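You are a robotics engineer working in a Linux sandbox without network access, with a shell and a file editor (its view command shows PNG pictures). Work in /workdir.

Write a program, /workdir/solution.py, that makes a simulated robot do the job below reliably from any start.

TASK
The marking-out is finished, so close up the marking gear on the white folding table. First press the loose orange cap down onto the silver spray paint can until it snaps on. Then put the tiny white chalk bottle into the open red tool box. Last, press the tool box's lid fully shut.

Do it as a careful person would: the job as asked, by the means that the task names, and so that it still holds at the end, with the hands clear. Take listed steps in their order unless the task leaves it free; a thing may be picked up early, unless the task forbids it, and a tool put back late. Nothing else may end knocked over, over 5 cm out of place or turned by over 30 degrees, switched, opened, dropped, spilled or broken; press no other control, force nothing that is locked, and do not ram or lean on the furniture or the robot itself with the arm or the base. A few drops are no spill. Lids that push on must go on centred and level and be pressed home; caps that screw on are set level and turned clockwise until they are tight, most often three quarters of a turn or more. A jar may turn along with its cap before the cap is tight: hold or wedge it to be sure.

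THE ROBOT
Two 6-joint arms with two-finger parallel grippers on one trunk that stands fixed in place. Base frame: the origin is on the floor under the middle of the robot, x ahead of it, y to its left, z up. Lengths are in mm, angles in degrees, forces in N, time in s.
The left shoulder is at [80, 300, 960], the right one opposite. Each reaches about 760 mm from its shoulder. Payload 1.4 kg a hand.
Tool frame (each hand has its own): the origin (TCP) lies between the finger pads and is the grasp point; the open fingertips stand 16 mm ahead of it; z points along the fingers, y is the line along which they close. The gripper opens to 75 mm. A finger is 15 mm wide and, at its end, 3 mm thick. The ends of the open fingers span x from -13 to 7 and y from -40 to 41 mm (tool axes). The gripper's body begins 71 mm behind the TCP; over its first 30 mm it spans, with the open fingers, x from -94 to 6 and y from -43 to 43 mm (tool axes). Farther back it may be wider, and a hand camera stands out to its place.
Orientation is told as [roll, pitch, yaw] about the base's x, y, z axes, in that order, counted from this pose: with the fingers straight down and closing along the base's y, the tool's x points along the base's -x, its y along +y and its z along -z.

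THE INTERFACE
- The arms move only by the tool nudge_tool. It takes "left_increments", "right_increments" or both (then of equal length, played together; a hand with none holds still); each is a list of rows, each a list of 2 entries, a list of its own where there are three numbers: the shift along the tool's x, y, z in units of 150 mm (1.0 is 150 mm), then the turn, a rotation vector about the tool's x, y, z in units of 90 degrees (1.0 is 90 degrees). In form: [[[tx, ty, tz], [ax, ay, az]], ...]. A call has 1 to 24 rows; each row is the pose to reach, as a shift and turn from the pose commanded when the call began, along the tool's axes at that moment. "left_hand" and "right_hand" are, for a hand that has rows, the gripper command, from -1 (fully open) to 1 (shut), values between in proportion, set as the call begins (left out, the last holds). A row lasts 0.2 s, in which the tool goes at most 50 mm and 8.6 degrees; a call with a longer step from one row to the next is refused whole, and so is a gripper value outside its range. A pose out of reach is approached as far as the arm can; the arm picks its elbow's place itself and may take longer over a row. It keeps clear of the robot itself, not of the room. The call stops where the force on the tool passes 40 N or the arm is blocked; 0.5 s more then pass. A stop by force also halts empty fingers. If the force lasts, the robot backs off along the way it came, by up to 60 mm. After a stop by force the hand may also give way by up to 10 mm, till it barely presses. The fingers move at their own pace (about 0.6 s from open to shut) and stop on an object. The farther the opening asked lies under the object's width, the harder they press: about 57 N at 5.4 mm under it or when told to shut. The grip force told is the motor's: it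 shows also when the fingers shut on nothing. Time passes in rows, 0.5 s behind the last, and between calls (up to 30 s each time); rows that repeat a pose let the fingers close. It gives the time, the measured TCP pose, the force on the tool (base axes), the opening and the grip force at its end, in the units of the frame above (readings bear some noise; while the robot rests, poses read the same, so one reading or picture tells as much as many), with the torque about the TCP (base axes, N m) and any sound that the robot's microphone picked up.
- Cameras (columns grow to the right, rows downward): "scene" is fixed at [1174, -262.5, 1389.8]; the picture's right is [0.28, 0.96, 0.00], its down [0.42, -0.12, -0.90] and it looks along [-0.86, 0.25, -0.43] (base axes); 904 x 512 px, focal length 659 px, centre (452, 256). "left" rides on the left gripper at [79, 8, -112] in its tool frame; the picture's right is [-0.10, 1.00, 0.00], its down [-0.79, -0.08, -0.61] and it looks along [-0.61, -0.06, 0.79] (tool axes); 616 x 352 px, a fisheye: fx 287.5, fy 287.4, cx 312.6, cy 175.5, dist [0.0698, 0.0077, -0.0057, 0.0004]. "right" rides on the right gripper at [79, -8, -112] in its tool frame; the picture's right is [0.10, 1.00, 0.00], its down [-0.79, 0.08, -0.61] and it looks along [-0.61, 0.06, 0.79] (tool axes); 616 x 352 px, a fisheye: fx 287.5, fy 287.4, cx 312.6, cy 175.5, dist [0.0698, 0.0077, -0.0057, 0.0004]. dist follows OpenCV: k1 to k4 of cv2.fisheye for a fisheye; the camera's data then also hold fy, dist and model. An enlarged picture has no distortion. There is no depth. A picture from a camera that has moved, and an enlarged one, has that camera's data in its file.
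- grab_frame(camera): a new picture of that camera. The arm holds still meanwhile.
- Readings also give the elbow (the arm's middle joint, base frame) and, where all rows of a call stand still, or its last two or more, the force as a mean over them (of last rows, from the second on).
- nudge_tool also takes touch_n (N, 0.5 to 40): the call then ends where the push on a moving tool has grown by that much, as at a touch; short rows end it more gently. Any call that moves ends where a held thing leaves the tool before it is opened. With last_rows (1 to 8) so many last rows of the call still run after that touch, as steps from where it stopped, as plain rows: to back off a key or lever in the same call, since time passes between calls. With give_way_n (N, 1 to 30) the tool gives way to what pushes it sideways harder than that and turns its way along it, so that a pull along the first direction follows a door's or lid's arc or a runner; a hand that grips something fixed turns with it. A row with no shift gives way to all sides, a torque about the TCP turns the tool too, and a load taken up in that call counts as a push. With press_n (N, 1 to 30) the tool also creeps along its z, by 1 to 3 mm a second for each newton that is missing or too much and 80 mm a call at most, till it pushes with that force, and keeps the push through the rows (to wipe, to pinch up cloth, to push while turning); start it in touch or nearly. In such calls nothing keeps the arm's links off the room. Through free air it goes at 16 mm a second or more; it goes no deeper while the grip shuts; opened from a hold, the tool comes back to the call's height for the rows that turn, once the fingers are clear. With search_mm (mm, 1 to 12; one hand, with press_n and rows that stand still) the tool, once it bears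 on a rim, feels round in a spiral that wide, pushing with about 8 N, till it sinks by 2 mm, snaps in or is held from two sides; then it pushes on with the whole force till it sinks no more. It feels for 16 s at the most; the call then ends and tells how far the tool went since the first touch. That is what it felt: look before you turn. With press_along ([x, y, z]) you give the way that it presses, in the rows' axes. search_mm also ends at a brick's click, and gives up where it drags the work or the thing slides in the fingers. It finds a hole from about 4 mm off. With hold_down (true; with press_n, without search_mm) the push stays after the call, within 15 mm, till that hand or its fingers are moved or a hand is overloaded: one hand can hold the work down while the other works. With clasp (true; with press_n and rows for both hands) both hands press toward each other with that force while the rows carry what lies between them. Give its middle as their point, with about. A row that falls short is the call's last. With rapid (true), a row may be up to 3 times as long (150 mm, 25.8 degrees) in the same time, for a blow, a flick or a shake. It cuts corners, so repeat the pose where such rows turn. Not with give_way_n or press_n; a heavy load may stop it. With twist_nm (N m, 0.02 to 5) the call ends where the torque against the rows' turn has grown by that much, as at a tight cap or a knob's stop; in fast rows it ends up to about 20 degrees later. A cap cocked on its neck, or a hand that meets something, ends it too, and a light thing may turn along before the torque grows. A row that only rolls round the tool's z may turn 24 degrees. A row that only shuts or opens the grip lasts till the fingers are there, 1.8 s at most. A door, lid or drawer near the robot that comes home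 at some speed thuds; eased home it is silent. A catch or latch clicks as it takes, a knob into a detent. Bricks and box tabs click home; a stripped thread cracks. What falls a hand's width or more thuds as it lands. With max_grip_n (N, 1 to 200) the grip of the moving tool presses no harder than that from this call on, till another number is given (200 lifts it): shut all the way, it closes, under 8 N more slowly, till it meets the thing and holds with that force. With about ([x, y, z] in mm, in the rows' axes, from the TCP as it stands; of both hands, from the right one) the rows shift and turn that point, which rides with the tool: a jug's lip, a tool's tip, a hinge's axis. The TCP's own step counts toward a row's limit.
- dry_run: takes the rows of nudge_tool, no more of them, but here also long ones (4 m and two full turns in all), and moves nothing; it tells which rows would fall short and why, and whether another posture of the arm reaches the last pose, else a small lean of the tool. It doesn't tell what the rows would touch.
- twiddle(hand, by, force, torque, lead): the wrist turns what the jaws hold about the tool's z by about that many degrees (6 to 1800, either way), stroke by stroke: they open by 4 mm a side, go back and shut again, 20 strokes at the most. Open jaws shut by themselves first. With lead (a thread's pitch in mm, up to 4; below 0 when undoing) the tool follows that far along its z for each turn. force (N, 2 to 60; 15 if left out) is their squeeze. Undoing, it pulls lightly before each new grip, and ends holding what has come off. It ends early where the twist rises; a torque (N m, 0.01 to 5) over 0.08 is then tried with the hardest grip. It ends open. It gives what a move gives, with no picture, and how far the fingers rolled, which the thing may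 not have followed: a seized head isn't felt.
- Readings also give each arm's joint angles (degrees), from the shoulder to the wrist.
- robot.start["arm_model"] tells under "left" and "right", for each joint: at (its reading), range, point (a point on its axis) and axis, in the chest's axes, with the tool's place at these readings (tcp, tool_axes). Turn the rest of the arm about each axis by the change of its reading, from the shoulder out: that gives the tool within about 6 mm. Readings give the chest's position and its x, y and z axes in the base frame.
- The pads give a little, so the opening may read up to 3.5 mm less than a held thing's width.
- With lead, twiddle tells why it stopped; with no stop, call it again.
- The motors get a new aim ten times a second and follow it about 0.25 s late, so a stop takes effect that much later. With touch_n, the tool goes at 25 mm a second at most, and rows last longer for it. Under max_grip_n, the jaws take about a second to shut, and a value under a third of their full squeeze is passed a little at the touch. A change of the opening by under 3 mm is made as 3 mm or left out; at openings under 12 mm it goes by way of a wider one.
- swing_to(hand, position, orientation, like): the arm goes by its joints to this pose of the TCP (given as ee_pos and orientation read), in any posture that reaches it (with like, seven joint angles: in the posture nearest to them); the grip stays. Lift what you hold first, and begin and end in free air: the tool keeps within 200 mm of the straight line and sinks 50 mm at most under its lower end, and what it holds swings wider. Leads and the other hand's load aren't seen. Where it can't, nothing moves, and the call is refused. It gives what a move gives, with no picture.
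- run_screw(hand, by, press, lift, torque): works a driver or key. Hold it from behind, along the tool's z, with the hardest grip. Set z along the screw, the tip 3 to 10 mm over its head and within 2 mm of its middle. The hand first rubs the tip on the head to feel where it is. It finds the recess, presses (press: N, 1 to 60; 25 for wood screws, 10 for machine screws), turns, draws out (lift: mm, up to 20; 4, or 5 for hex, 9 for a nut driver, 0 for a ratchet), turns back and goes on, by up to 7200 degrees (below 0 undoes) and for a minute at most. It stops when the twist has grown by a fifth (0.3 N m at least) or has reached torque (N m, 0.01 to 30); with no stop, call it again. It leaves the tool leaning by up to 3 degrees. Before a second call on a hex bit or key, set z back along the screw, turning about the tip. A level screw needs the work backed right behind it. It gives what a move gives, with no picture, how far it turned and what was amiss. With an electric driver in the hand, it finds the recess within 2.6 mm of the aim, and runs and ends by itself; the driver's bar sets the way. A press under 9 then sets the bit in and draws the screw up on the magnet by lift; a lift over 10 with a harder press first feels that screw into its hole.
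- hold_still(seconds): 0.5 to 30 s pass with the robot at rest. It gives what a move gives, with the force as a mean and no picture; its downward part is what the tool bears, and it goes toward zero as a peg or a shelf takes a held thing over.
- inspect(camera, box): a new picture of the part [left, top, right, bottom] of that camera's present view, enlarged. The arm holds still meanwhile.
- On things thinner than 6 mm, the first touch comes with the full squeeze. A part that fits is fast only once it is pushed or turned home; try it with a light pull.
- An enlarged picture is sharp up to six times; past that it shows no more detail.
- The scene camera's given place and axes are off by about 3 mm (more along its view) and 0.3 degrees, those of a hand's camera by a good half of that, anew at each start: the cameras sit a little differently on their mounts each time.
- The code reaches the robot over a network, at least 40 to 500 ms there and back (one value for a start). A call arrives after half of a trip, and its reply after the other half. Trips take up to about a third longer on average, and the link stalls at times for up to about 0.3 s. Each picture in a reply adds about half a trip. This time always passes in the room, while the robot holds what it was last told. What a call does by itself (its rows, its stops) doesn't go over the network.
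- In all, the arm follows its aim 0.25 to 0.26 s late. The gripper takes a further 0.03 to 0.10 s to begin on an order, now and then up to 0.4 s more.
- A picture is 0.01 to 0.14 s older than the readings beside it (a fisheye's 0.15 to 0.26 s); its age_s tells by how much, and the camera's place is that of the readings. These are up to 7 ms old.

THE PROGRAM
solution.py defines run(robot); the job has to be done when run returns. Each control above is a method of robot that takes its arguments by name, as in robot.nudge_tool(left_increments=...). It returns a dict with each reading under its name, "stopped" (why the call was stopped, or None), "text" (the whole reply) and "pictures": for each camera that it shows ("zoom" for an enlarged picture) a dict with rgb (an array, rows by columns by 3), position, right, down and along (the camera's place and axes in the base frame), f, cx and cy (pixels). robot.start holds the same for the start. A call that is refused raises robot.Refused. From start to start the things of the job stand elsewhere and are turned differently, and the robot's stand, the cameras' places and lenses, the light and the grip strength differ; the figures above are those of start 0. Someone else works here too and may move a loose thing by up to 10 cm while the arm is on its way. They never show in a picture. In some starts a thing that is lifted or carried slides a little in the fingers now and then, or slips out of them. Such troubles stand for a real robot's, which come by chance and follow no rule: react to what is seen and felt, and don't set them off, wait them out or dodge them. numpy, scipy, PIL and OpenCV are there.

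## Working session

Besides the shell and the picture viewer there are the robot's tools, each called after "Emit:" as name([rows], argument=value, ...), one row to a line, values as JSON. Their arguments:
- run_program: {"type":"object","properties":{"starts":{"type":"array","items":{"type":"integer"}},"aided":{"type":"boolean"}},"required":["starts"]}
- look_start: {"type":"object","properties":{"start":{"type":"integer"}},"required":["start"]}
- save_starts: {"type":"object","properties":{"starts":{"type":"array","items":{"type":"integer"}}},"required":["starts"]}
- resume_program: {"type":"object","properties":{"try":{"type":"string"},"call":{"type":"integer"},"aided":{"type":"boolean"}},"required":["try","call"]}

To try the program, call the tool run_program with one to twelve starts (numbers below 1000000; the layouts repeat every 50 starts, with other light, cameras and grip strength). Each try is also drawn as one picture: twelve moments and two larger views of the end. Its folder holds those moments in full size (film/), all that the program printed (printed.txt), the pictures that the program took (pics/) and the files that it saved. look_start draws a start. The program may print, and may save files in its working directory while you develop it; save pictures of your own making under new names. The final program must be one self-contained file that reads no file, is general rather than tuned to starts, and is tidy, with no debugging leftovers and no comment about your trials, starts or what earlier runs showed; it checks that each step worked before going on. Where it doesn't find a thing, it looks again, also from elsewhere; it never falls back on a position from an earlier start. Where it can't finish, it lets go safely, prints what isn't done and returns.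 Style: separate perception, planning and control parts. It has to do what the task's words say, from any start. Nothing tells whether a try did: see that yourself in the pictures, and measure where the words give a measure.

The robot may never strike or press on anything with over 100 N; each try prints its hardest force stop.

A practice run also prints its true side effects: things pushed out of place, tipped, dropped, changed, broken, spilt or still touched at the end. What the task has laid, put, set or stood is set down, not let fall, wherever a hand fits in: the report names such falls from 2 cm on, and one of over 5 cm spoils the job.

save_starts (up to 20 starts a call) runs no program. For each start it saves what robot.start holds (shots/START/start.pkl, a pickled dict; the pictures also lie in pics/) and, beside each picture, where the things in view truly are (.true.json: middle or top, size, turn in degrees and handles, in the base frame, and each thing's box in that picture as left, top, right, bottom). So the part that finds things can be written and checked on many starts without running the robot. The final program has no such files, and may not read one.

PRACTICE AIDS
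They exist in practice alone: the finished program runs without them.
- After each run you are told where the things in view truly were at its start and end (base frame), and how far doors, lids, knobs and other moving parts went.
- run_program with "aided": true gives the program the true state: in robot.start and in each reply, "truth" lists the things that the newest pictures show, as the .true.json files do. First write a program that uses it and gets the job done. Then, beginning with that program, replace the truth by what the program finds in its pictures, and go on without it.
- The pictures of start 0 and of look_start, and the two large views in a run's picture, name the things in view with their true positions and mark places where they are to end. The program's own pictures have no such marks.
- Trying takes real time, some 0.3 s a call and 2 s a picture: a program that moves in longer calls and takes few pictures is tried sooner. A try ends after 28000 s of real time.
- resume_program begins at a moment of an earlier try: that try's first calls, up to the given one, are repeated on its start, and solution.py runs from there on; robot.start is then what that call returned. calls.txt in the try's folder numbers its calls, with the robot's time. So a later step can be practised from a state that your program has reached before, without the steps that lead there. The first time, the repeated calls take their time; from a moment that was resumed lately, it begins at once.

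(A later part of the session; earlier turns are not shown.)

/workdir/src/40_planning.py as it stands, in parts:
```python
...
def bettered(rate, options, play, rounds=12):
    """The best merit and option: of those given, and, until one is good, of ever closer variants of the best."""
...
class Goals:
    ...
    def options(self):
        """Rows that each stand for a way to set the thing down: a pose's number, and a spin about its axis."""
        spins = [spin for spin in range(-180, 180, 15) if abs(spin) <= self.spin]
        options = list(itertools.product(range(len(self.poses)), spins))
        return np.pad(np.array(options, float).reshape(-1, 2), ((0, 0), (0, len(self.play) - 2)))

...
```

```bash
cd /workdir; cat src/40_planning.py
```

```text
# =============================================================================================
# Planning
# =============================================================================================

# The room asked of a way, the most first, and how fast it must widen to that from a tight start or goal.
TRAVEL_GAPS = ((22.0, 0.15), (12.0, 0.15), (6.0, 0.15), (6.0, 0.04), (6.0, 0.01))
NARROW_GAP = 18.0
LIFT = 25.0
CAP_HOVER, CAPPING_ROOM = 54.0, 8.0
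GOOD, HOPELESS = 20.0, -200.0  # merits of a plan: one that needs no bettering, and below which it cannot be done
MOST_FALLS = (30.0, 44.0)  # how far the bottle may sink when let go in the box: if it can be helped, and at all
CLUTTER_HEIGHT = 280.0
JAW_DEPTH = 55.0  # how far behind the tool's origin a thing may reach without meeting the palm
LINE_OF_SIGHT = unit(np.array([-79.0, 0, 112]))  # from a hand's camera to its fingertips, in the tool frame
JOINT_STIFFNESS = np.array([80.0, 80, 80, 10, 10, 10])  # N m per radian
TABLE = Solid.block((100, 1500), (-1500, 1500), (TABLE_Z - 300, TABLE_Z))
TRUNK_FRONT = 168.0
TRUNK = [Solid.block((-60, TRUNK_FRONT), (-460, 460), (772, 867)), Solid.block((-75, -20), (-28, 28), (849, 1700)),
         *(Solid(np.vstack([circle(52, 849, 12), circle(52, 1005, 12)]) + [80, y, 0]) for y in (-300, 300))]

# How to take a thing: where along its axis, how far short of that axis, the opening and the force;
# and how far back and up the hand goes when it has let go.
Grip = collections.namedtuple("Grip", "height shallow opening force back up")
# How to work the lid: poses while it is gripped, then, opened to release, poses that lower it and leave.
LidPlan = collections.namedtuple("LidPlan", "opening force gripped release loose")


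class Arm:
    """Kinematics of one arm, for many postures at once."""

    def __init__(self, model, chest):
        self.moving = [i for i, axis in enumerate(model["axis"]) if np.any(axis)]
        self.home = np.array(model["at"])[self.moving]
        self.points = carry(chest, np.array(model["point"])[self.moving])
        self.axes = unit(np.array(model["axis"])[self.moving] @ chest[:3, :3].T)
        self.tool = chest @ frame(model["tcp"], Rotation.from_matrix(np.array(model["tool_axes"]).T).as_matrix())
        self.limits = np.array(model["range"])[self.moving] + [7, -7]
        self.limits[2, 0] = 24  # the elbow stays short of its stretched-out singularity
        self.limits[4] += [10, -10]

    def calibrated(self, errors):
        """The arm as it truly is, given the errors in its six joints' readings and in its place."""
        arm = copy.copy(self)
        arm.home = self.home - errors[:6]
        arm.points, arm.tool = self.points + errors[6:], shifted(self.tool, errors[6:])
        return arm

    def modes(self, posture):
        """How the tool shifts (mm) and turns (degrees) with each of those errors."""
        rates = self.rates(self.motions(posture), self.poses(posture)[:, :3, 3])[0] * np.repeat([np.pi / 180, 1], 3)
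        return np.c_[rates.T, np.eye(6, 3)]

    def motions(self, postures):
        """How each link has moved from the home posture: an array of postures by links by 4 x 4."""
        postures = np.atleast_2d(postures)
        motion, motions = np.eye(4), []
        for joint, (point, axis) in enumerate(zip(self.points, self.axes)):
            step = np.tile(np.eye(4), (len(postures), 1, 1))
            step[:, :3, :3] = rotation(np.outer(postures[:, joint] - self.home[joint], axis))
            step[:, :3, 3] = point - step[:, :3, :3] @ point
            motion = motion @ step
            motions.append(motion)
        return np.stack(motions, axis=1)

    def poses(self, postures):
        return self.motions(postures)[:, -1] @ self.tool

    def rates(self, motions, places):
        """For each posture and joint, the shift of a place on the hand and its turn, per radian."""
        axes = np.einsum("njab,jb->nja", motions[..., :3, :3], self.axes)
        points = np.einsum("njab,jb->nja", motions[..., :3, :3], self.points) + motions[..., :3, 3]
        return np.concatenate([np.cross(axes, places[:, None] - points), axes], axis=2)

    def give(self, postures, places, force):
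        """The degrees by which the soft joints yield while the hand pushes with a force at a place."""
        levers = self.rates(self.motions(postures), np.atleast_2d(places))[..., :3] / 1000
        return np.degrees(levers @ force / JOINT_STIFFNESS)

    def solve(self, poses, seed=None):
        """Postures for tool poses, and by how much each falls short of its pose: 0 if it reaches it."""
        poses = np.reshape(poses, (-1, 4, 4))
        postures = np.zeros((len(poses), 6)) + ([0, 10, 100, 40, 90, 0] if seed is None else seed)
        if seed is None:
            turn = bearing((poses[:, :3, 3] - self.points[0]).T) - bearing(self.points[3] - self.points[0])
            postures[:, 0] = self.home[0] + turn * self.axes[0, 2]
        for _ in range(25):
            motions = self.motions(postures)
            now = motions[:, -1] @ self.tool
            miss = np.c_[poses[:, :3, 3] - now[:, :3, 3],
                         3 * rotation_vector(poses[:, :3, :3] @ now[:, :3, :3].transpose(0, 2, 1))]
            if np.abs(miss).max() < 0.05:
                break
            rates = self.rates(motions, now[:, :3, 3]) * np.repeat([np.pi / 180, 3], 3)
            step = np.linalg.solve(rates @ rates.transpose(0, 2, 1) + 0.02 * np.eye(6), rates @ miss[..., None])[..., 0]
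            step *= np.minimum(1, 25 / (np.abs(step).max(axis=1, keepdims=True) + 1e-9))
            postures = np.clip(postures + step, *self.limits.T)
        return postures, np.maximum(np.abs(miss).max(axis=1) - 0.5, 0)

    def slack(self, postures):
        """Degrees left before the nearest joint limit; those of a stretched elbow give little way and count less."""
        low, high = self.limits.T
        return np.minimum((postures - low) * [1, 1, 0.4, 1, 1, 1], high - postures).min(axis=-1)

    def limbs(self):
        """Balls (x, y, z, radius) that fill the links before the hand, at the home posture, by link."""
        shoulder, elbow, wrist = self.points[1:4]
        knee = elbow + 58 * unit(np.cross(wrist - elbow, self.axes[2])) + 14 * unit(wrist - elbow)
        return {1: np.c_[np.linspace(shoulder, elbow, 7)[4:], np.full(3, 44.0)],
                2: np.c_[np.linspace(knee, wrist, 10), [46, 40, 37, 35, 35, 35, 35, 36, 40, 44]]}


def hand_balls(opening):
    """Balls (x, y, z, radius) that fill the hand, in the tool frame."""
    balls = []
    for side in (-1, 1):
        for z, rear, radius in ((13, -6, 2.5), (6, -11, 3), (-2, -18, 4), (-11, -27, 5.5), (-22, -36, 7),
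                                (-35, -48, 9), (-49, -62, 11), (-61, -84, 12)):
            balls += [(x, side * (opening / 2 + radius), z, radius)
                      for x in np.linspace(rear, 7 - radius, 2 + int(-rear / (radius + 5)))]
    balls += [(x, y, -80, 20) for x in (-76, -44, -12) for y in (-27, 0, 27)]
    balls += [(-44, 0, z, 32) for z in (-115, -140, -165, -190, -212)]
    balls += [(-84, 0, -104, 15), (-95, 0, -168, 36), (-116, 0, -168, 36), (-110, 0, -185, 25)]
    balls += [(x, 0, -113, 9) for x in (-5, 10, 25, 40, 55)] + [(82, y, -115, 18) for y in (-8, 8)]
    return np.array(balls, float)


def clutter(box):
    """Places beside and behind the box that the cameras have not checked: the arms keep out of them."""
    x, y = box.state[:2]
    height = (TABLE_Z, TABLE_Z + CLUTTER_HEIGHT)
    return [Solid.block((x - 280, 1500), (-1500, y - BOX_HALF_WIDTH - 95), height),
            Solid.block((x - 50, 1500), (y + BOX_HALF_WIDTH + 170, 1500), height),
            Solid.block((x + BOX_HALF_DEPTH + 30, 1500), (-1500, 1500), (TABLE_Z, TABLE_Z + BOX_HEIGHT))]


def unsurveyed(box):
    """Where the can may stand as long as it has not been found."""
    return Solid.block((165, box.state[0] - BOX_HALF_DEPTH - 10), (-400, 450), (TABLE_Z, TABLE_Z + CAN_HEIGHT))


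def arm_balls(hand, posture):
    """The larger balls of an arm at a posture, in the base frame."""
    space = Space(hand.arm, hand_balls(hand.opening), [])
    return np.c_[space.centres(posture)[0], space.radii][space.radii >= 9]


class Space:
    """The room that one arm, with its load, has among placed solids and the other arm's balls."""

    def __init__(self, arm, hand, solids, balls=None):
        self.arm, self.others = arm, balls
        self.parts = {**arm.limbs(), 5: np.c_[carry(arm.tool, hand[:, :3]), hand[:, 3]]}
        self.radii = np.concatenate([part[:, 3] for part in self.parts.values()])
        self.planes = [(solid.planes @ inverse(pose)).astype(np.float32) for pose, solid in solids]
        self.random = np.random.default_rng(0)

    def centres(self, postures):
        motions = self.arm.motions(postures)
        return np.concatenate([part[:, :3] @ motions[:, link, :3, :3].transpose(0, 2, 1) + motions[:, link, None, :3, 3]
                               for link, part in self.parts.items()], axis=1)

    def gaps(self, postures):
        """For each posture the least distance to anything."""
        centres = self.centres(postures)
        return np.concatenate([self.ball_gaps(centres[first:first + 40]).min(axis=1)
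                               for first in range(0, len(centres), 40)])

    def ball_gaps(self, centres):
        flat = np.ascontiguousarray(centres.reshape(-1, 3).T, np.float32)
        nearest = np.full(flat.shape[1], 200.0, np.float32)
        for planes in self.planes:
            nearest = np.minimum(nearest, (planes[:, :3] @ flat + planes[:, 3:]).max(axis=0))
        if self.others is not None:
            places = self.others[:, :3].astype(np.float32)
            squares = (places ** 2).sum(axis=1)[:, None] - 2 * places @ flat + (flat ** 2).sum(axis=0)
            nearest = np.minimum(nearest, (np.sqrt(np.abs(squares)) - self.others[:, 3:] - 15).min(axis=0))
        return nearest.reshape(len(centres), -1) - self.radii

    def line(self, one, other, spacing=8.0):
        """Postures from one to the other, so close together that no ball moves farther than the spacing."""
        centres = self.centres(np.linspace(one, other, 4))
        length = np.linalg.norm(np.diff(centres, axis=0), axis=2).max(axis=1).sum()
        return np.linspace(one, other, 2 + int(length / spacing))

    def route(self, start, goal, gap, widening, rounds=1200):
        """Corner postures of a free way, or None. Near a tight start or goal less room is asked for."""
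        ends = self.centres([start, goal])
        end_gaps = self.gaps([start, goal])[:, None] - 1.5

        def free_part(one, other):
            postures = self.line(one, other)
            for first in range(0, len(postures), 12):
                centres = self.centres(postures[first:first + 12])
                asked = (end_gaps + widening * np.linalg.norm(centres[:, None] - ends, axis=3)).min(axis=1)
                blocked = (self.ball_gaps(centres) < np.minimum(asked, gap)).any(axis=1)
                if blocked.any():
                    return postures[:first + blocked.argmax()]
            return postures

        def joins(one, other):
            part = free_part(one, other)
            return len(part) > 0 and np.allclose(part[-1], other)

        def grow(tree, target):
            way = min(tree, key=lambda w: np.linalg.norm((w[-1] - target) * [2, 2, 1.5, 1, 0.7, 0.5]))
            part = free_part(way[-1], target)
            if len(part) < 3:
                return None
            tree.append(way + [part[-1]])
            return tree[-1]

        if joins(start, goal):
            return [start, goal]
        trees = [[start]], [[goal]]
        for attempt in range(rounds):
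            near, far = trees[attempt % 2], trees[1 - attempt % 2]
            out = grow(near, self.somewhere_near(near[self.random.integers(len(near))][-1]))
            back = out and grow(far, out[-1])
            if back and np.allclose(back[-1], out[-1]):
                way = out + back[-2::-1]
                return self.straightened(way[::-1] if attempt % 2 else way, joins)
        return None

    def somewhere_near(self, posture):
        """A posture picked at random: the joints turned, or the tool moved, mostly upward."""
        size = self.random.choice([0.1, 0.3, 1.0])
        if self.random.random() < 0.5:
            return np.clip(posture + size * self.random.normal(0, [10, 15, 20, 30, 20, 20]), *self.arm.limits.T)
        pose = self.arm.poses(posture)[0]
        pose = frame(pose[:3, 3] + size * self.random.normal([-10, 0, 70], 70),
                     rotation(size * self.random.normal(0, 15, 3)) @ pose[:3, :3])
        return self.arm.solve(pose, posture)[0][0]

    @staticmethod
    def straightened(way, joins):
        """Drop the corners that are not needed and pull the others in."""
        for share in (1, 0.5, 1, 0.3):
            i = 1
            while i < len(way) - 1:
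                inner = way[i] + share * ((way[i - 1] + way[i + 1]) / 2 - way[i])
                if joins(way[i - 1], inner) and joins(inner, way[i + 1]):
                    way[i:i + 1] = [] if share == 1 else [inner]
                    i -= share == 1
                i += 1
        return way


def backed(pose, distance):
    return pose @ frame([0, 0, -distance])


def raised(pose, height):
    return shifted(pose, height * UP)


def retreated(pose, grip):
    return raised(backed(pose, grip.back), grip.up)


def bettered(rate, options, play, rounds=12):
    """The best merit and option: of those given, and, until one is good, of ever closer variants of the best."""
    random = np.random.default_rng(0)
    for share in 0.8 ** np.arange(rounds):
        merits = rate(options)
        best = options[np.argsort(-merits)[:12]]
        if merits.max() > GOOD:
            break
        variants = np.repeat(best, 10, axis=0) + random.normal(0, share * play, (10 * len(best), len(play)))
        options = np.vstack([best, variants])
    return merits.max(), best[0]


class Goals:
    """Poses at which a thing may be set down, lowered from the hover height and spun by so many degrees at most.

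    Those in which it stands upright are preferred by the given merit. The arm needs the least gap there.
    """

    play = np.array([0, 6.0])

    def __init__(self, poses, hover=LIFT, spin=180, upright=0, least_gap=3.0):
        self.poses = np.reshape(poses, (-1, 4, 4))
        self.hover, self.spin, self.upright, self.least_gap = hover, spin, upright, least_gap

    def options(self):
        """Rows that each stand for a way to set the thing down: a pose's number, and a spin about its axis."""
        spins = [spin for spin in range(-180, 180, 15) if abs(spin) <= self.spin]
        options = list(itertools.product(range(len(self.poses)), spins))
        return np.pad(np.array(options, float).reshape(-1, 2), ((0, 0), (0, len(self.play) - 2)))

    def chosen(self, options):
        """The thing's pose for each of the options, and what that costs in merit."""
< truncated lines 293-388 >
...    if corners:
                postures = np.vstack([space.line(a, b, 20)[1:] for a, b in zip(corners, corners[1:])])
                roomy = np.flatnonzero(space.gaps(postures) > NARROW_GAP)
                return np.split(space.arm.poses(postures), [roomy[-1] + 1 if len(roomy) else len(postures)])
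        return None

    def rise(self):
        """A pose above all that stands on the table, reached in a straight line; None if the box is in the way."""
        start = self.hand.pose
        space = self.space(present=True, wary=False)
        height = max(TABLE_Z + CAN_HEIGHT + 65 - start[2, 3], 0)
        across = np.cross(start[:3, 3] - self.hand.arm.points[0], UP)
        ends = [raised(frame(start[:3, 3], rotation(lean * unit(across)) @ start[:3, :3]), height)
                for lean in range(0, 50, 10)]
        tracks = [[between(start, end, share) for share in np.linspace(0.2, 1, 5)] for end in ends]
        least_gap = min(space.gaps(self.hand.posture)[0] - 2, 15)
        merits = self.rated([space] * 5, tracks, least_gap) - 2 * np.arange(len(ends))
        return ends[merits.argmax()] if merits.max() > HOPELESS else None

    def lift(self):
        """The pose in which the hand has a gripped thing off the table: straight up, or drawn back from an overhang."""
        start, backs = self.hand.pose, np.arange(0, 40, 12)
        ends = np.array([raised(backed(start, back), LIFT - back / 4 + back * start[2, 2]) for back in backs])
        return ends[self.rated([self.space(present=True)], ends[:, None]).argmax()]

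    def lookout(self, points, weights):
        """The pose from which the hand's camera sees most of the weighted points, and how well it sees each."""
        places = lattice((200, 480, 5), (self.side * 140, self.side * 320, 3), (1010, 1110, 3))
        poses = np.array([aimed(place, -self.side * turn, lean)
                          for place in places for turn in (0, 25, 50) for lean in (5, 20, 35)])
        space = self.space(present=True)
        postures, misses = space.arm.solve(poses)
        poses = poses[(misses == 0) & (space.gaps(postures) > 35)]
        screens = [part for thing in self.scene.standing() for part in thing.obstacles()]
        camera, tool = self.hand.first_view, self.hand.first_pose
        sights = []
        for pose in poses:
            eye = carry(pose @ inverse(tool), camera.assumed[:3, 3])
            clear = sample(camera.clear, camera.pixels(carry(tool @ inverse(pose), points))[None], cv2.BORDER_CONSTANT)
            nearness = np.minimum(1, 380 / np.linalg.norm(points - eye, axis=1))
            sights.append(clear[0] * nearness * ~behind(eye, points, screens, 0))
        if not sights:
            return None, 0 * weights
        best = np.argmax(np.array(sights) @ weights)
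        return poses[best], sights[best]

    def softness(self, poses):
        """What poses lose where a joint would yield too far under a push downward."""
        postures = self.hand.arm.solve(poses)[0]
        return np.maximum(np.abs(self.hand.arm.give(postures, poses[:, :3, 3], -15 * UP)).max(axis=1) - 12, 0)

    def awkwardness(self, poses):
        """What poses lose for an unsuitable lean, for pointing across the arm, and for a steep view of the work."""
        outward = unit((poses[:, :3, 3] - self.hand.arm.points[0]) * [1, 1, 0])
        lean = np.degrees(np.arccos(np.clip(-poses[:, 2, 2], -1, 1)))
        sight = np.degrees(np.arccos(np.clip(-poses[:, 2, :3] @ LINE_OF_SIGHT, -1, 1)))
        return (0.12 * np.abs(lean - 25) + 4 * np.abs((poses[:, :3, 1] * outward).sum(axis=1))
                + 0.25 * np.maximum(50 - sight, 0))

    def picks(self, thing, grip):
        """Merits and poses of grasps round a thing's axis: the best for each span of leans, best first."""
        first = bearing(thing.axis) if thing.on_its_side else 0.0
        grasps = {lean: backed(aimed(grip.height * UP, 0, lean), grip.shallow) for lean in range(-180, 180, 5)}
        leans = np.array([lean for lean in grasps if thing.skin(inverse(grasps[lean]))[:, 2].min() > -JAW_DEPTH])
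        spins = np.array([thing.pose @ frame(axes=rotation((first + spin) * UP)) for spin in range(0, 360, 5)])
        poses = (spins[:, None] @ [grasps[lean] for lean in leans]).reshape(-1, 4, 4)
        leans, poses = np.tile(leans // 10, len(spins))[handy(poses)], poses[handy(poses)]
        tracks = np.stack([poses, backed(poses, 35), backed(poses, 70)], axis=1)
        merits = self.rated([self.space(self.others(thing), grip.opening)] * 3, tracks) - self.awkwardness(poses)
        order = np.argsort(-merits)
        return [(merits[i], poses[i]) for i in order[np.sort(np.unique(leans[order], return_index=True)[1])]]

    def place(self, thing, grip, grasp, goals):
        """The merit, tool pose and goal of the best way to lower a thing, held with a grasp, and let go of it."""
        spaces = [self.space(self.others(thing), grip.opening)] * 4
        least_gap = goals.least_gap - 3 * (thing is self.scene.held)  # a plan leaves a margin for the grasp's error

        def rate(options):
            resting, costs = goals.chosen(options)
            poses = resting @ inverse(grasp)
            tracks = [poses, raised(poses, goals.hover / 2), raised(poses, goals.hover), retreated(poses, grip)]
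            merits = self.rated(spaces, np.stack(tracks, axis=1), least_gap) - self.awkwardness(poses) - costs
            return merits - self.softness(poses) if goals.hover == CAP_HOVER else merits

        options = goals.options()
        options = options[handy(goals.chosen(options)[0] @ inverse(grasp))]
        if not len(options):
            return HOPELESS, None, None
        merit, option = bettered(rate, options, goals.play)
        goal = goals.chosen(option[None])[0][0]
        return merit, goal @ inverse(grasp), goal

    def transfer(self, thing, grip, goals):
        """The merit, grip and grasp pose of the best way to take a thing to one of the goals."""
        best = HOPELESS, grip, None
        for merit, pose in self.picks(thing, grip):
            if merit > best[0]:
                merits = merit, self.place(thing, grip, inverse(pose) @ thing.pose, goals)[0]
                merit = min(merits) - 0.3 * max(GOOD - max(merits), 0)
                best = (merit, grip, pose) if merit > best[0] else best
        return best

    def box_at(self, angle):
        return ToolBox(*self.scene.box.state[:3], angle)

    def lid_spaces(self, angles, opening):
        """Spaces for a hand that works the lid: without the lid, and at the last angle without the box."""
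        box = self.box_at(0)
        box.hulls = [(link, solid) for link, solid in box.hulls if link == 0]
        others = self.others(self.scene.box)
        with_body, without = self.space([*others, box], opening), self.space(others, opening)
        return [with_body if angle > 20 else without for angle in angles]

    def pinch_lid(self):
        """Pinch a side wall of the lid, draw it past its balance, and lower it as it leans on the inner finger.

        At first the hand turns ahead of the lid, so that the pinch helps and the box is not dragged along.
        """
        heading = self.scene.box.state[2]
        held, leaning = (LID_OPEN, 93, 81, 69, 58), (50, 38, 26, 15, 6)
        lids = {angle: self.box_at(angle).links()[1] for angle in held + leaning}
        options = list(itertools.product((-1, 1), (-6, 0, 6), (60, 68, 76, 84), (90, 98), (-20, 0, 20), (55, 65, 75)))
        tracks = []
        for side, turn, first, middle, last_turn, last in options:
            wall = side * (BOX_HALF_WIDTH - 3)
            track = [aimed(carry(lids[angle], [50 - LID_LENGTH, wall, 0]), heading + turn,
                           np.interp(angle, (58, 81, LID_OPEN), (90, middle, first))) for angle in held]
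            for angle in leaning:
                share = np.interp(angle, (leaning[-1], leaning[0]), (1, 0))
                from_tip = np.interp(angle, (6, 40, 58), (13, 31, 38))
                lip = carry(lids[angle], [-LID_LENGTH, wall, 0])
                track.append(aimed(lip, heading + turn + share * (last_turn - turn), 87 + share * (last - 87))
                             @ frame([8 + 0.84 * from_tip, 0, from_tip - 16]))
            tracks.append([backed(track[0], 60), *track, shifted(track[-1], rotation([0, 0, heading]) @ [-38, 0, 0])])
        merits = self.rated(self.lid_spaces([LID_OPEN, *held, *leaning, 0], 40), tracks, 6.0)
        merits -= [abs(turn) + 0.4 * max(30 + first - middle, 0) + 0.1 * abs(last_turn) + 0.2 * (75 - last)
                   for _, turn, first, middle, last_turn, last in options]
        track = tracks[merits.argmax()]
        return merits.max(), LidPlan(40, 2.5, track[1:2 + len(held)], 25, track[2 + len(held):])

    def take_handle(self):
        """Take the lid by its handle and lead it down."""
        heading = self.scene.box.state[2] + 180
        angles = (LID_OPEN, 92, 79, 66, 53, 40, 27, 15, 4)
        lids = [self.box_at(angle).links()[1] for angle in angles]
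        options = list(itertools.product((-40, 0, 40), (-90, 90), (-20, 0, 20), (70, 80, 90, 100), (15, 25, 35, 45)))
        tracks = []
        for along, roll, slant, first, last in options:
            leans = np.interp(angles, (0, 50, LID_OPEN), (last, max(50, last + 10), first))
            track = [backed(aimed(carry(lid, HANDLE + [0, along, 0]), heading, lean, roll)
                            @ frame(axes=rotation([0, slant, 0])), 8) for lid, lean in zip(lids, leans)]
            tracks.append([backed(track[0], 50), *track, backed(track[-1], 40)])
        merits = self.rated(self.lid_spaces([LID_OPEN, *angles, 0], 45), tracks, 6.0)
        merits -= [0.15 * abs(slant) + 0.2 * (LID_OPEN - first + last) for _, _, slant, first, last in options]
        track = tracks[merits.argmax()]
        return merits.max(), LidPlan(45, 8.0, track[1:-1], 45, track[-1:])

    def press(self, points, under):
        """The merit and pose for bearing with shut fingertips on one of the points, the first ones preferred."""
        outward = bearing(np.mean(points, axis=0) - self.hand.arm.points[0])
        options = list(itertools.product(range(len(points)), (-40, 0, 40), (15, 25, 35, 45, 55)))
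        poses = np.array([aimed(points[i], outward + turn, lean) @ frame(-FINGERTIP) for i, turn, lean in options])
        spaces = [self.space(self.others(*under), 0), self.space(opening=0)]
        merits = self.rated(spaces, np.stack([poses, raised(poses, 35)], axis=1), 8.0)
        merits -= self.awkwardness(poses) + self.softness(poses) + [0.5 * i for i, _, _ in options]
        return merits.max(), poses[merits.argmax()]


def handy(poses):
    """Which tool poses close their fingers about level, and do not come from below."""
    slants = np.abs(poses[:, 2, 1])
    return (poses[:, 2, 2] < 0.1) & (slants < slants.min(initial=1) + 0.15)


def grips_for(thing):
    """The ways to take a thing, the surest first."""
    if isinstance(thing, Bottle):
        return ([Grip(36, 9, 55, 15, 44, 0)] if thing.on_its_side else
                [Grip(42, 0, 55, 15, 44, 0), Grip(67, 3, 44, 15, 0, LIFT), Grip(67, 10, 36, 15, 0, LIFT)])
    return [Grip(38 if isinstance(thing, Cap) else 145, 0, FULL_OPENING, 40, 60, 0)]


def seat(can):
    """The pose of the cap when it is home on the can."""
    return raised(can.pose, CAN_SHOULDER)


def sits_true(cap, can):
    """Whether the cap lies on the can so level and centred that it need only be pressed."""
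    return np.linalg.norm(cap.foot - seat(can)[:3, 3]) < 10 and np.linalg.norm(cap.axis - UP) < 0.12


def free_room(thing, others):
    """The room that an upright thing has from the others and from the robot's trunk."""
    return min(thing.room(thing.pose, others), thing.foot[0] - TRUNK_FRONT - thing.radius)


def capping_room(scene, can):
    """The room that the cap has on its way down onto the can."""
    return min(scene.cap.room(raised(seat(can), height), [scene.box]) for height in (0, CAP_HOVER))


def can_spots(scene):
    """The roomiest places for capping the can, among those nearest to where it stood."""
    others = [thing for thing in scene.standing() if thing is not scene.can]
    for distance in (38, 75, 110):
        cans = [Can(*(scene.home(scene.can) + shift)[:2]) for shift in circle(distance, 0, 16)]
        cans = [can for can in cans if free_room(can, others) > 10 and capping_room(scene, can) > CAPPING_ROOM + 4]
        if cans:
            break
    return Goals([can.pose for can in sorted(cans, key=lambda can: -capping_room(scene, can))[:3]], spin=10)


def home_spots(scene, thing):
    """Places at and close round where a thing stood."""
    places = np.vstack([[0, 0, 0], circle(20, 0, 6)]) + scene.home(thing)
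    return Goals([type(thing)(*place[:2]).pose for place in places], spin=10)


def former_spot(scene):
    """Where the held thing was taken from, however narrow it is there."""
    return Goals(scene.held_from, spin=10, least_gap=-12.0)


def table_spots(scene, thing):
    """The roomiest places for the cap or the bottle near where it stood: upright, or else on its side."""
    kind, others = type(thing), [other for other in scene.standing() if other is not thing]
    places = np.vstack([[0, 0, 0], circle(50, 0, 8), circle(110, 0, 12)]) + scene.home(thing) * [1, 1, 0]
    places = sorted(places, key=lambda place: -min(free_room(kind(*place[:2]), others), 75))
    poses = [one.pose for one in [kind(0, 0), *kind.lying()]]
    return Goals([shifted(pose, place - pose[:3, 2] * [1, 1, 0] * thing.height / 2)
                  for place in places[:2] for pose in poses], upright=50)


def search_points(scene):
    """Places where a small thing may be, each weighted by how much it matters to see it."""
    low, high = scene.zone()
    points = lattice((low[0], high[0], 11), (low[1], high[1], 14), (TABLE_Z + 35, TABLE_Z + 35, 1))
    x, y = scene.box.state[:2]
    weights = np.where(points[:, 0] < x - BOX_HALF_DEPTH, 1.0, 0.25) * np.exp(-((points[:, 1] - y - 60) / 310) ** 2)
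    for thing in scene.lost & scene.fallen:
        weights += 3 * np.exp(-(((points - thing.foot)[:, :2] / 170) ** 2).sum(axis=1))
    return points, weights


def lid_spots(box):
    """Places on the shut lid to press on, far from the hinge first."""
    lid = ToolBox(*box.state[:3], 0).links()[1]
    return carry(lid, [(x, y, LID_DEPTH) for x in (-180, -140) for y in (-60, 60, -130, 130) if x < -150 or abs(y) > 99]
                 + [(-100, y, LID_DEPTH) for y in (-140, 140)])


def holding(pose, grasp, goal):
    """The tool pose nearest to the given one that has a thing, held with this grasp, on the goal's foot and axis."""
    axis, wanted = (pose @ grasp)[:3, 2], goal[:3, 2]
    swing = np.cross(axis, wanted)
    axes = rotation(unit(swing) * np.degrees(np.arctan2(np.linalg.norm(swing), axis @ wanted))) @ pose[:3, :3]
    return frame(goal[:3, 3] - axes @ grasp[:3, 3], axes)
```

```bash
cd /workdir; cat src/60_job.py
```

```text
# =============================================================================================
# The job
# =============================================================================================

class Job:
    """The three steps. Each may be begun again after a trouble, from whatever state the things are in."""

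    ATTEMPTS = 6

    def __init__(self, robot):
        self.link, self.scene = Link(robot), Scene()
        self.hands = [Hand(self.link, side) for side in ("left", "right")]
        self.planners = {hand: Planner(self.scene, hand, self.other(hand)) for hand in self.hands}
        self.fixed = Calibration([3, 3, 3, 0.3, 0.3, 0.3], [0.3, 0.3, 0.3, 0.03, 0.03, 0.03])
        self.lid_touched = False

    def other(self, hand):
        return self.hands[1 - self.hands.index(hand)]

    @property
    def carrier(self):
        return next((hand for hand in self.hands if hand.grasp is not None), None)

    # ---- Looking ----

    def hand_view(self, hand, picture=None):
        other = self.other(hand)
        return hand.view(picture, arm_balls(other, other.posture))

    def fixed_view(self, picture=None):
        """A view from the fixed camera, enlarged to the part of the table that matters."""
        balls = np.vstack([arm_balls(hand, hand.posture) for hand in self.hands])
        if picture is None:
            box = working_window(self.fixed_view(self.link.robot.start["pictures"]["scene"]), self.scene)
            picture = self.link.call("inspect", camera="scene", box=box)["pictures"]["zoom"]
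        place, (shift, turn) = np.array(picture["position"]), np.split(self.fixed.errors, 2)
        motion = frame(shift) @ turned_about(place, turn)
        return View(picture, self.fixed, motion, place + shift, np.eye(6), balls=balls)

    def all_views(self):
        hand = self.carrier
        if hand is not None:
            self.check_hold(hand)
            self.scene.held.put(hand.pose @ hand.grasp)
        return [self.fixed_view(), *(self.hand_view(hand) for hand in self.hands)]

    def learn(self, views):
        """Correct the hands' poses, and the grasp of a held thing, from views that have been aligned."""
        scene, hand = self.scene, self.carrier
        if hand is not None:
            own = views[1 + self.hands.index(hand)]
            scene.held.put(own.correction() @ hand.pose @ hand.grasp)
            if scene.measure_held(own, views):
                hand.grasp = holding(hand.grasp, np.eye(4), inverse(own.correction() @ hand.pose) @ scene.held.pose)
        for view in views:
            if agreement(view, scene.standing(), scene.carried()) > 0.3:
                view.calibration.learn(view)

    def observe(self, play):
        """Take views with all cameras and bring the scene up to date. Returns them, and the things that moved."""
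        views = self.all_views()
        if self.lid_touched:
            self.scene.measure_lid(views)
        return views, self.scene.update(views, play)

    def look(self):
        """Correct all that is known, and make sure that the things are where they were."""
        views, moved = self.observe(2.0)
        self.learn(views)
        if moved:
            raise Trouble(f"the {moved[0].name} is not where it was")

    def survey(self, *needed):
        """Look over the table from ever new places until the box, the can and the needed things are found."""
        scene = self.scene
        points, weights = search_points(scene)
        for _ in range(4):
            for hand in self.hands:
                self.rise(hand)
            for hand in self.hands:
                pose, sight = self.planners[hand].lookout(points, weights)
                if pose is not None:
                    self.travel(hand, pose)
                weights = weights * (1 - 0.85 * sight)
            views, _ = self.observe(6.0)
            for thing in scene.things:
                if thing in scene.lost:
                    scene.seek(thing, views)
            scene.orient_cap(views)
            self.learn(views)
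            missing = scene.lost.intersection([scene.box, scene.can, *needed])
            if not missing:
                return
        raise Trouble("not found: " + ", ".join(thing.name for thing in missing))

    def need(self, thing):
        if self.scene.lost.intersection([self.scene.box, self.scene.can, thing]):
            self.survey(thing)

    def find_box(self):
        """Find the box before the arms go anywhere. For another look the hands only draw back a little."""
        scene, pictures = self.scene, self.link.robot.start["pictures"]
        for _ in range(4):
            views = [self.fixed_view(pictures["scene"]),
                     *(self.hand_view(hand, pictures[hand.side]) for hand in self.hands)]
            scene.seek_box(views)
            if scene.box not in scene.lost:
                self.learn(views)
                return
            for hand in self.hands:
                hand.follow([backed(hand.pose, 30)], 10.0)
            pictures = {camera: self.link.picture(camera) for camera in ("scene", "left", "right")}
        raise Trouble("not found: tool box")

    # ---- Moving ----

    def travel(self, hand, goal):
        way = self.planners[hand].way(goal)
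        if way is None:
            raise hand.trouble("has no free way", goal)
        roomy, narrow = way
        hand.follow(roomy)
        if len(narrow):
            hand.settle(roomy[-1], 2.0, 1)
            self.look()
            hand.follow(narrow, 12.0)
        hand.settle(goal, 2.0, 1)

    def rise(self, hand):
        pose = self.planners[hand].rise()
        if pose is not None and apart(pose, hand.pose)[0] > 10:
            hand.follow([pose], 20.0)

    def park(self, hand):
        pose = self.planners[hand].parking()
        if apart(pose, hand.pose)[0] > 25:
            self.travel(hand, pose)

    def best_hand(self, *plans):
        """The hand whose planner gives the plan of most merit, and the rest of that plan; None if neither can.

        Further kinds of plan are tried only as long as none has been good.
        """
        most, best = HOPELESS, None
        for plan in plans:
            for hand, planner in self.planners.items() if most < GOOD else ():
                merit, *rest = plan(planner)
                DBG("plan", hand.side, [round(float(merit), 1)], rest)
                if merit > most:
                    most, best = merit, (hand, *rest)
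        return best

    # ---- Handling ----

    def check_hold(self, hand):
        thing = self.scene.held
        if hand.opening < 0.8 * thing.radius:
            thing.put(hand.pose @ hand.grasp)
            self.scene.held, hand.grasp, hand.load = None, None, 0.0
            self.scene.lose(thing)
            raise Trouble(f"the {thing.name} is not in the fingers")

    def pick_up(self, thing, goals):
        """Take a thing in a way that lets it be lowered onto one of the goals. Returns whether there is one."""
        plan = self.best_hand(*(functools.partial(Planner.transfer, thing=thing, grip=grip, goals=goals)
                                for grip in grips_for(thing)))
        if plan is None:
            return False
        hand, grip, pose = plan
        relative = inverse(thing.pose) @ pose
        self.park(self.other(hand))
        hand.set_opening(grip.opening)
        self.travel(hand, backed(pose, 70))
        for distance in (35, 0):
            self.look()
            hand.go(backed(thing.pose @ relative, distance))
        hand.set_opening(0, grip.force)
        self.scene.take(thing)
        hand.grasp, hand.grip, hand.load = inverse(hand.pose) @ thing.pose, grip, thing.weight
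        self.check_hold(hand)
        hand.follow([self.planners[hand].lift()], 8.0)
        self.look()
        return True

    def bring(self, support, goals):
        """Bring the held thing to just above one of the goals, which go with the support if it is seen to be off.

        Returns the tool pose that has it on the goal, or None if the hand cannot get it there as it is held.
        """
        hand = self.carrier
        merit, pose, goal = self.planners[hand].place(self.scene.held, hand.grip, hand.grasp, goals)
        DBG("place", round(merit, 1), goal)
        if merit <= HOPELESS:
            return None
        relative = inverse(support.pose) @ goal
        self.park(self.other(hand))
        self.travel(hand, raised(pose, goals.hover))
        self.look()
        return self.lower(hand, pose, support, relative, goals.hover)

    def lower(self, hand, pose, support, relative, hover):
        """Come down from the hover height with the held thing true over its place on the support."""
        for height in (hover / 2, 6.0):
            pose = holding(pose, hand.grasp, support.pose @ relative)
            hand.go(raised(pose, height), 6.0)
            self.look()
        return holding(pose, hand.grasp, support.pose @ relative)

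    def release(self, hand):
        """Open the fingers and draw them back from a thing that rests on something."""
        self.check_hold(hand)
        self.scene.held.put(hand.pose @ hand.grasp)
        self.scene.held = hand.grasp = None
        hand.set_opening(hand.grip.opening)
        hand.follow([retreated(hand.pose, hand.grip)], 10.0)

    def set_down(self, goals):
        """Set the held thing down on one of the goals, on the table or in the box. Returns whether there is a way."""
        hand, thing = self.carrier, self.scene.held
        pose = self.bring(self.scene.box, goals)
        if pose is None:
            return False
        hand.load = 0.0
        hand.follow([raised(pose, -3.0)], 3.0)
        resting = pose @ hand.grasp
        self.release(hand)
        thing.put(resting)
        self.look()
        return True

    def put_back(self):
        """Set the held thing down on the table where it can be taken anew."""
        scene, thing = self.scene, self.scene.held
        if thing is scene.can or not self.set_down(table_spots(scene, thing)):
            self.set_down(former_spot(scene))

    def set_aside(self):
        """Put the held thing back, and begin the step again."""
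        name = self.scene.held.name
        self.put_back()
        raise Trouble(f"the {name} could not be brought to its place as it was held")

    def move(self, thing, goals):
        """Take a thing, unless it is held, and set it down on one of the goals. Returns whether there is a way."""
        taken = thing is self.scene.held or self.pick_up(thing, goals)
        if taken and not self.set_down(goals):
            self.set_aside()
        return taken

    def press_on(self, thing, points, sound, least):
        """Press with the shut fingertips on one of the points of a thing. Returns whether the sound was heard."""
        plan = self.best_hand(lambda planner: planner.press(points, [thing]))
        if plan is None:
            raise Trouble(f"there is no way to press on the {thing.name}")
        hand, pose = plan
        relative = inverse(thing.pose) @ pose
        self.park(self.other(hand))
        hand.set_opening(0, 20)
        self.travel(hand, raised(pose, 35))
        self.look()
        pose = thing.pose @ relative
        hand.go(raised(pose, 6))
        heard = hand.press(pose, FINGERTIP, sound, least, 32)
        hand.follow([raised(pose, 35)], 10.0)
        return heard

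    # ---- The steps ----

    def fetch_cap(self):
        """Take the cap so that it can go on the can. If need be, first stand them up or move them into the open."""
        scene = self.scene
        order = can, cap = scene.can, scene.cap
        for _ in range(5):
            ready = can.upright and scene.held is not can and capping_room(scene, can) > CAPPING_ROOM
            if ready and cap.upright and self.pick_up(cap, Goals(seat(can), CAP_HOVER)):
                return
            for thing in [can] if scene.held is can or not can.upright else order if cap.upright else [cap]:
                if self.move(thing, can_spots(scene) if thing is can else table_spots(scene, cap)):
                    order = (cap, can) if thing is can else (can, cap)
                    break
            else:
                break
            self.survey(cap)
        raise Trouble("there is no way to bring the cap onto the can")

    def seat_cap(self):
        """Centre the held cap over the can and press it down. If it does not snap, leave it seated there."""
        scene, hand = self.scene, self.carrier
        roomy = capping_room(scene, scene.can) > CAPPING_ROOM
        pose = self.bring(scene.can, Goals(seat(scene.can), CAP_HOVER)) if roomy else None
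        if pose is None:
            self.set_aside()
        hand.settle(raised(pose, 5.0), 0.7, 10)
        if not hand.press(pose, (0, 0, 0), "snap", 0, 26):
            hand.go(self.lower(hand, pose, scene.can, inverse(scene.can.pose) @ seat(scene.can), CAP_HOVER))
        self.release(hand)

    @property
    def cap_snapped(self):
        return self.link.sounds.rfind("snap") > self.link.sounds.rfind("pop")

    def cap_can(self):
        """Press the cap on: with the fingertips if it already sits on the can, else, or failing that, in a grip."""
        scene = self.scene
        if not self.cap_snapped:
            self.need(scene.cap)
            if scene.held is not scene.cap and sits_true(scene.cap, scene.can):
                self.press_on(scene.cap, [scene.cap.foot + CAP_HEIGHT * UP], "snap", 0)
        if not self.cap_snapped:
            if scene.held is not scene.cap:
                self.fetch_cap()
            self.seat_cap()
        if not self.cap_snapped:
            raise Trouble("the cap did not snap on")
        if scene.cap in scene.things:
            scene.join_cap_and_can()
        self.look()

    @property
    def bottle_stowed(self):
        return self.scene.held is not self.scene.bottle and self.scene.box.contains(self.scene.bottle)

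    def fetch_bottle(self):
        """Take the bottle so that it can go into the box. If need be, first move it to a roomier place."""
        scene, bottle = self.scene, self.scene.bottle
        if not self.pick_up(bottle, BoxFloor(scene, bottle, MOST_FALLS[0])):
            self.move(bottle, table_spots(scene, bottle))
            if not any(self.pick_up(bottle, BoxFloor(scene, bottle, most_fall)) for most_fall in MOST_FALLS):
                raise Trouble("there is no way to bring the bottle into the box")

    def stow_bottle(self):
        scene, bottle = self.scene, self.scene.bottle
        try:
            self.need(bottle)
        except Trouble:
            if not self.bottle_stowed:
                raise
            print("The bottle left the fingers over the box and is nowhere in sight: it is taken to lie behind a wall.")
        if not self.bottle_stowed:
            if scene.held is not bottle:
                self.fetch_bottle()
            if not any(self.set_down(BoxFloor(scene, bottle, most_fall)) for most_fall in MOST_FALLS):
                self.set_aside()
        if not self.bottle_stowed:
            raise Trouble("the bottle is not in the box")
        scene.forget(bottle)

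    def draw_lid(self, hand, poses):
        """Lead the gripped lid through poses. Near their end it may as well slide out and lean on a finger."""
        try:
            hand.follow(poses, 6.0)
        except Trouble:
            self.observe(2.0)
            if not (20 < self.scene.box.angle < 65 and apart(hand.pose, poses[-1])[0] < 30):
                raise

    def lower_lid(self):
        box = self.scene.box
        plan = self.best_hand(Planner.pinch_lid, Planner.take_handle)
        if plan is None:
            raise Trouble("there is no way to take hold of the lid")
        hand, plan = plan
        gripped, loose = inverse(box.pose) @ plan.gripped, inverse(box.pose) @ plan.loose
        self.park(self.other(hand))
        hand.set_opening(plan.opening)
        self.travel(hand, backed(plan.gripped[0], 50))
        self.look()
        self.lid_touched = True
        try:
            hand.go(box.pose @ gripped[0])
            hand.set_opening(0, plan.force)
            if hand.opening < 2:
                raise hand.trouble("missed the lid")
            hand.follow(box.pose @ gripped[1:3], 5.0)
            self.observe(2.0)
            self.draw_lid(hand, box.pose @ gripped[3:])
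            hand.set_opening(plan.release)
            hand.follow(box.pose @ loose, 6.0)
        except Trouble:
            hand.set_opening(plan.opening)
            hand.follow([backed(hand.pose, 50)], 6.0)
            raise
        box.angle = 0.0
        self.rise(hand)

    def shut_lid(self):
        scene = self.scene
        if scene.box.angle > 20:
            self.lower_lid()
            self.look()
            if scene.box.angle > 20:
                raise Trouble("the lid is still open")
        caught = self.press_on(scene.box, lid_spots(scene.box), "click", 14)
        self.look()
        if scene.box.angle > (4 if caught else 1.5):
            raise Trouble("the lid is not fully shut")

    def return_can(self):
        """If the can had to be taken far from its place to be capped, put it back."""
        scene, can = self.scene, self.scene.can
        away = scene.held is can or np.linalg.norm(can.foot - scene.home(can)) > 44
        if away and not self.move(can, home_spots(scene, can)):
            raise Trouble("there is no way to bring the can back")

    def persist(self, step):
        """Do a step; after a trouble look at everything again and go on from there."""
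        for attempt in range(self.ATTEMPTS):
            try:
                if attempt:
                    self.survey()
                return step()
            except Trouble as trouble:
                print(f"{step.__name__}: {trouble}")
                self.take_stock()
        raise Trouble("it went wrong too often")

    def take_stock(self):
        """After a trouble: note what has left the fingers, let go of a cap that is fast on the can, and look."""
        with contextlib.suppress(Trouble):
            if self.carrier is not None:
                self.check_hold(self.carrier)
            if self.scene.held is self.scene.cap and self.cap_snapped:
                self.release(self.carrier)
        with contextlib.suppress(Trouble):
            self.look()

    def clear_away(self):
        """Set down what is still held, and take both hands away from the things."""
        self.scene.forget(*self.scene.lost - {self.scene.box})
        for _ in range(3):
            with contextlib.suppress(Trouble):
                if self.scene.held is not None:
                    self.put_back()
        for hand in self.hands:
            with contextlib.suppress(Trouble):
                self.rise(hand)
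                self.park(hand)


def run(robot):
    job = Job(robot)
    steps = [("press the cap onto the can", job.cap_can),
             ("put the chalk bottle into the tool box", job.stow_bottle),
             ("press the lid shut", job.shut_lid),
             ("leave the can in its place", job.return_can)]
    try:
        job.find_box()
        while steps:
            job.persist(steps[0][1])
            steps.pop(0)
    except Exception as error:  # whatever ends the job, the hands must still let go safely
        print(f"Stopped: {error}. Not done: {'; '.join(step[0] for step in steps)}.")
    job.clear_away()
```

```bash
cd /workdir; python - <<'E'
import re
p='src/40_planning.py'
s=open(p).read()
s=s.replace("def bettered(rate, options, play, rounds=12):","def bettered(rate, options, play, rounds=24):")
s=s.replace("for share in 0.8 ** np.arange(rounds):","for share in 0.9 ** np.arange(rounds):")
s=s.replace("best = options[np.argsort(-merits)[:12]]","best = options[np.argsort(-merits)[:24]]")
open(p,'w').write(s)
E
sed -n 293,392p src/40_planning.py; cat dev/kin.py | head -120
```

```text
        poses = self.poses[options[:, 0].astype(int)]
        poses[:, :3, :3] = poses[:, :3, :3] @ rotation(np.outer(np.clip(options[:, 1], -self.spin, self.spin), UP))
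        return poses, self.upright * (1 - poses[:, 2, 2])


class BoxFloor(Goals):
    """Anywhere on the box's floor. Where room is short, the thing may be let go leaning, or a little above it.

    Even if it topples, its middle then sinks by the most fall only. It goes in as it was found: upright or lying.
    """

    play = np.array([0, 8.0, 18, 18, 6, 6, 7])

    def __init__(self, scene, thing, most_fall):
        box, found = scene.box, copy.copy(thing).put(scene.held_from) if thing is scene.held else thing
        middles = carry(box.pose, lattice((-50, 50, 3), (-130, 130, 5), (BOX_FLOOR, BOX_FLOOR, 1)))
        poses = [one.pose for one in thing.lying()[::2]] if found.on_its_side else [type(thing)(0, 0).pose]
        super().__init__([shifted(pose, middle - TABLE_Z * UP - pose[:3, 2] * [1, 1, 0] * thing.height / 2)
                          for middle in middles for pose in poses])
        self.box, self.thing, self.most_fall = box, thing, most_fall

    def chosen(self, options):
        poses, _ = super().chosen(options)
        shifts, leans = (np.c_[options[:, first:first + 2], np.zeros(len(poses))] for first in (2, 4))
        middles = poses[:, :3, 3] + poses[:, :3, 2] * self.thing.height / 2 + shifts
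        poses[:, :3, :3] = rotation(leans) @ poses[:, :3, :3]
        extents = self.thing.extents(poses[:, :3, 2] @ self.box.pose[:3, :3])
        heights = np.clip(self.most_fall + self.thing.radius - extents[:, 2], 0, np.abs(options[:, 6]))
        middles[:, 2] = TABLE_Z + BOX_FLOOR + extents[:, 2] + heights
        poses[:, :3, 3] = middles - poses[:, :3, 2] * self.thing.height / 2
        reaches = np.abs(carry(inverse(self.box.pose), middles)) + extents
        excess = (reaches[:, :2] - [BOX_HALF_DEPTH - 14, BOX_HALF_WIDTH - 14]).max(axis=1)
        return poses, (0.2 * np.linalg.norm(leans, axis=1) + 0.15 * heights + 0.3 * np.maximum(heights - 12, 0)
                       + (excess > 0) * (excess - 2 * HOPELESS))


class Planner:
    """Chooses poses and ways for one hand. Plans assume that the other arm is parked; ways take it as it is."""

    def __init__(self, scene, hand, other):
        self.scene, self.hand, self.other = scene, hand, other
        self.side = np.sign(hand.arm.points[0, 1])
        # The robot keeps the arm off its trunk by the readings, however they err.
        self.by_readings = Space(hand.stated_arm, hand_balls(0), [(np.eye(4), solid) for solid in TRUNK])

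    def parking(self, side=None):
        side = side or self.side
        return aimed([260, side * 325, 1065], -side * 15, 32)

    def space(self, things=None, opening=None, present=False, wary=True):
        """The room among the things. The present room has the other arm as it is and the hand's load."""
        scene, other = self.scene, self.other
        fixed = [TABLE, *TRUNK]
        if wary:
            fixed += clutter(scene.box) + ([unsurveyed(scene.box)] if scene.can in scene.lost else [])
        solids = [(np.eye(4), solid) for solid in fixed]
        solids += [part for thing in (self.others() if things is None else things) for part in thing.obstacles()]
        posture = other.posture if present else other.arm.solve(self.parking(-self.side))[0]
        balls = hand_balls(self.hand.opening if opening is None else opening)
        if present and self.hand.grasp is not None:
            balls = np.vstack([balls, scene.held.skin(self.hand.grasp)])
        return Space(self.hand.arm, balls, solids, arm_balls(other, posture))

    def others(self, *things):
        """The obstacles besides the given things. A lost box still counts where it was."""
        return [thing for thing in dict.fromkeys([self.scene.box, *self.scene.standing()]) if thing not in things]

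    def rated(self, spaces, tracks, least_gap=3.0):
        """The merit of each track of poses, each pose in its own space; the more hopeless the more is amiss.

        Room and slack in the joints count for it, and nearness to a pose that has given trouble against it.
        """
        tracks = np.asarray(tracks)
        gaps, slacks, merits = np.full((3, len(tracks)), 40.0)
        alive, postures = np.arange(len(tracks)), None
        for index, space in enumerate(spaces):
            if len(alive):
                postures, misses = space.arm.solve(tracks[alive, index], postures)
                gaps[alive] = np.min([gaps[alive], space.gaps(postures), self.by_readings.gaps(postures)], axis=0)
                slacks[alive] = np.minimum(slacks[alive], space.arm.slack(postures))
                amiss = misses + np.maximum(least_gap - gaps[alive], 0)
                merits[alive] = HOPELESS - amiss - 5 * (len(spaces) - index)
                alive, postures = alive[amiss == 0], postures[amiss == 0]
        merits[alive] = 25 * -np.expm1(-gaps[alive] / 10) + 14 * -np.expm1(-slacks[alive] / 6)
        for pose in self.hand.shunned:
            unlike = (((tracks - pose)[..., :3, :] / [0.5, 0.5, 0.5, 60]) ** 2).sum(axis=(2, 3))
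            merits -= 12 * np.exp(-unlike.min(axis=1))
        return merits

    def way(self, goal):
        """Tool poses along a free way to the goal, as a roomy leg and the narrow one that may follow; or None."""
        space, start = self.space(present=True), self.hand.posture
        postures, misses = space.arm.solve(goal)
        for gap, widening in () if misses[0] else TRAVEL_GAPS:
            corners = space.route(start, postures[0], gap, widening)
            if corners:
                postures = np.vstack([space.line(a, b, 20)[1:] for a, b in zip(corners, corners[1:])])
                roomy = np.flatnonzero(space.gaps(postures) > NARROW_GAP)
                return np.split(space.arm.poses(postures), [roomy[-1] + 1 if len(roomy) else len(postures)])
        return None
"""Kinematic dry run of the whole job with true things (no pictures)."""
import sys; sys.path.insert(0,'/workdir')
import devlib
from devlib import *
class Fake:
    class Refused(Exception): pass
    def __init__(s,st):
        s.start=st; s.r={k:v for k,v in st.items() if k!='pictures'}; s.A=arms(st); s.job=None; s.rows=0
        for h in s.A:
            q=np.array(st[h+'_joint angles'])[s.A[h].moving]; s.set(h,q)
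        s.start=dict(st,**s.r)
    def set(s,h,q):
        P=s.A[h].poses(q)[0]; j=np.zeros(7); j[s.A[h].moving]=q
        s.r.update({h+'_joint angles':j,h+'_ee_pos':P[:3,3],h+'_orientation':Rotation.from_matrix(P[:3,:3]@FINGERS_DOWN).as_euler('xyz',degrees=True)})
    def nudge_tool(s,**a):
        h='left' if 'left_increments' in a else 'right'; hand=s.job.hands[h=='right']; text=''
        A=copy.copy(s.A[h]); A.limits=A.limits+[-6.5,6.5]
        q=np.array(s.r[h+'_joint angles'])[A.moving]
        for t,r in a[h+'_increments']:
            q,ok=A.solve(hand.command@frame(np.array(t)*150,rotation(np.array(r)*90)),q); q=q[0]; s.rows+=1
            if ok[0]>0: text='out of reach'; break
        if hand.load: q=q-A.give(q,A.poses(q)[:,:3,3],hand.load*UP)[0]
        s.set(h,q)
        if h+'_hand' in a:
            w=(1-a[h+'_hand'])*37.5
            if w==0: w={40:66,15:33,2.5:5,8.0:17}.get(a['max_grip_n'],0)
            s.r[h+'_grip_width']=w
        return dict(s.r,stopped=None,text=text)
class KJob(Job):
    def look(s,*a): 
        if s.carrier: s.scene.held.put(s.carrier.pose@s.carrier.grasp)
        if s.carrier and s.jitter and s.scene.held not in s.jit:
            s.jit.add(s.scene.held); s.carrier.grasp=s.carrier.grasp@frame(s.rng.normal(0,1.5,3),rotation(s.rng.normal(0,2,3)))
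    def observe(s,play):
        for t in s.scene.things:
            if t in s.scene.lost: t.state=s.T[t.name].state.copy()
        s.scene.lost=set(); return [],[]
    def learn(s,v): pass
    def find_box(s): s.scene.box.state=s.T['tool box'].state.copy(); s.scene.lost.discard(s.scene.box)
    def travel(s,hand,goal):
        t=time.process_time(); r=s.link.robot.rows
        try: Job.travel(s,hand,goal)
        finally: s.times.append((round(time.process_time()-t,1),s.link.robot.rows-r,hand.side[0],goal[:3,3].round().astype(int).tolist()))
def press(self,pose,lever,sound,least,most):
    self.follow([pose]); self.link.sounds+=sound; return True
Hand.press=press
def one(n,jitter=True,change=None,verbose=False):
    st,T=load_start(n%50); rb=Fake(st); job=KJob(rb); rb.job=job; job.T=T; job.times=[]; job.jitter=jitter; job.jit=set(); job.rng=np.random.default_rng(n)
    if change: change(T,job.rng)
    plans=[]
    devlib.DBG=lambda tag,*a: plans.append(f"{a[0][0]}{max(a[1]):.0f}"+(f"/h{a[2][0].height}" if isinstance(a[2][0],Grip) else '')) if tag=='plan' else plans.append(f"P{a[0]:.0f}"+('' if a[1] is None else f"(z{a[1][2,3]-740:.0f},t{np.degrees(np.arccos(min(a[1][2,2],1))):.0f})")) if tag=='place' else None
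    t=time.process_time(); out=[]
    devlib.print=lambda *a: out.append(' '.join(a))
    devlib.Job=lambda r: job
    try: devlib.run(rb)
    finally: devlib.Job=Job
    print(n,f"{time.process_time()-t:.0f}s rows {rb.rows}",' '.join(plans)[:330],[x for x in job.times if x[0]>3 or verbose],*dict.fromkeys(out),flush=True)
    return job
if __name__=='__main__':
    for n in map(int,sys.argv[1:]): one(n)
```

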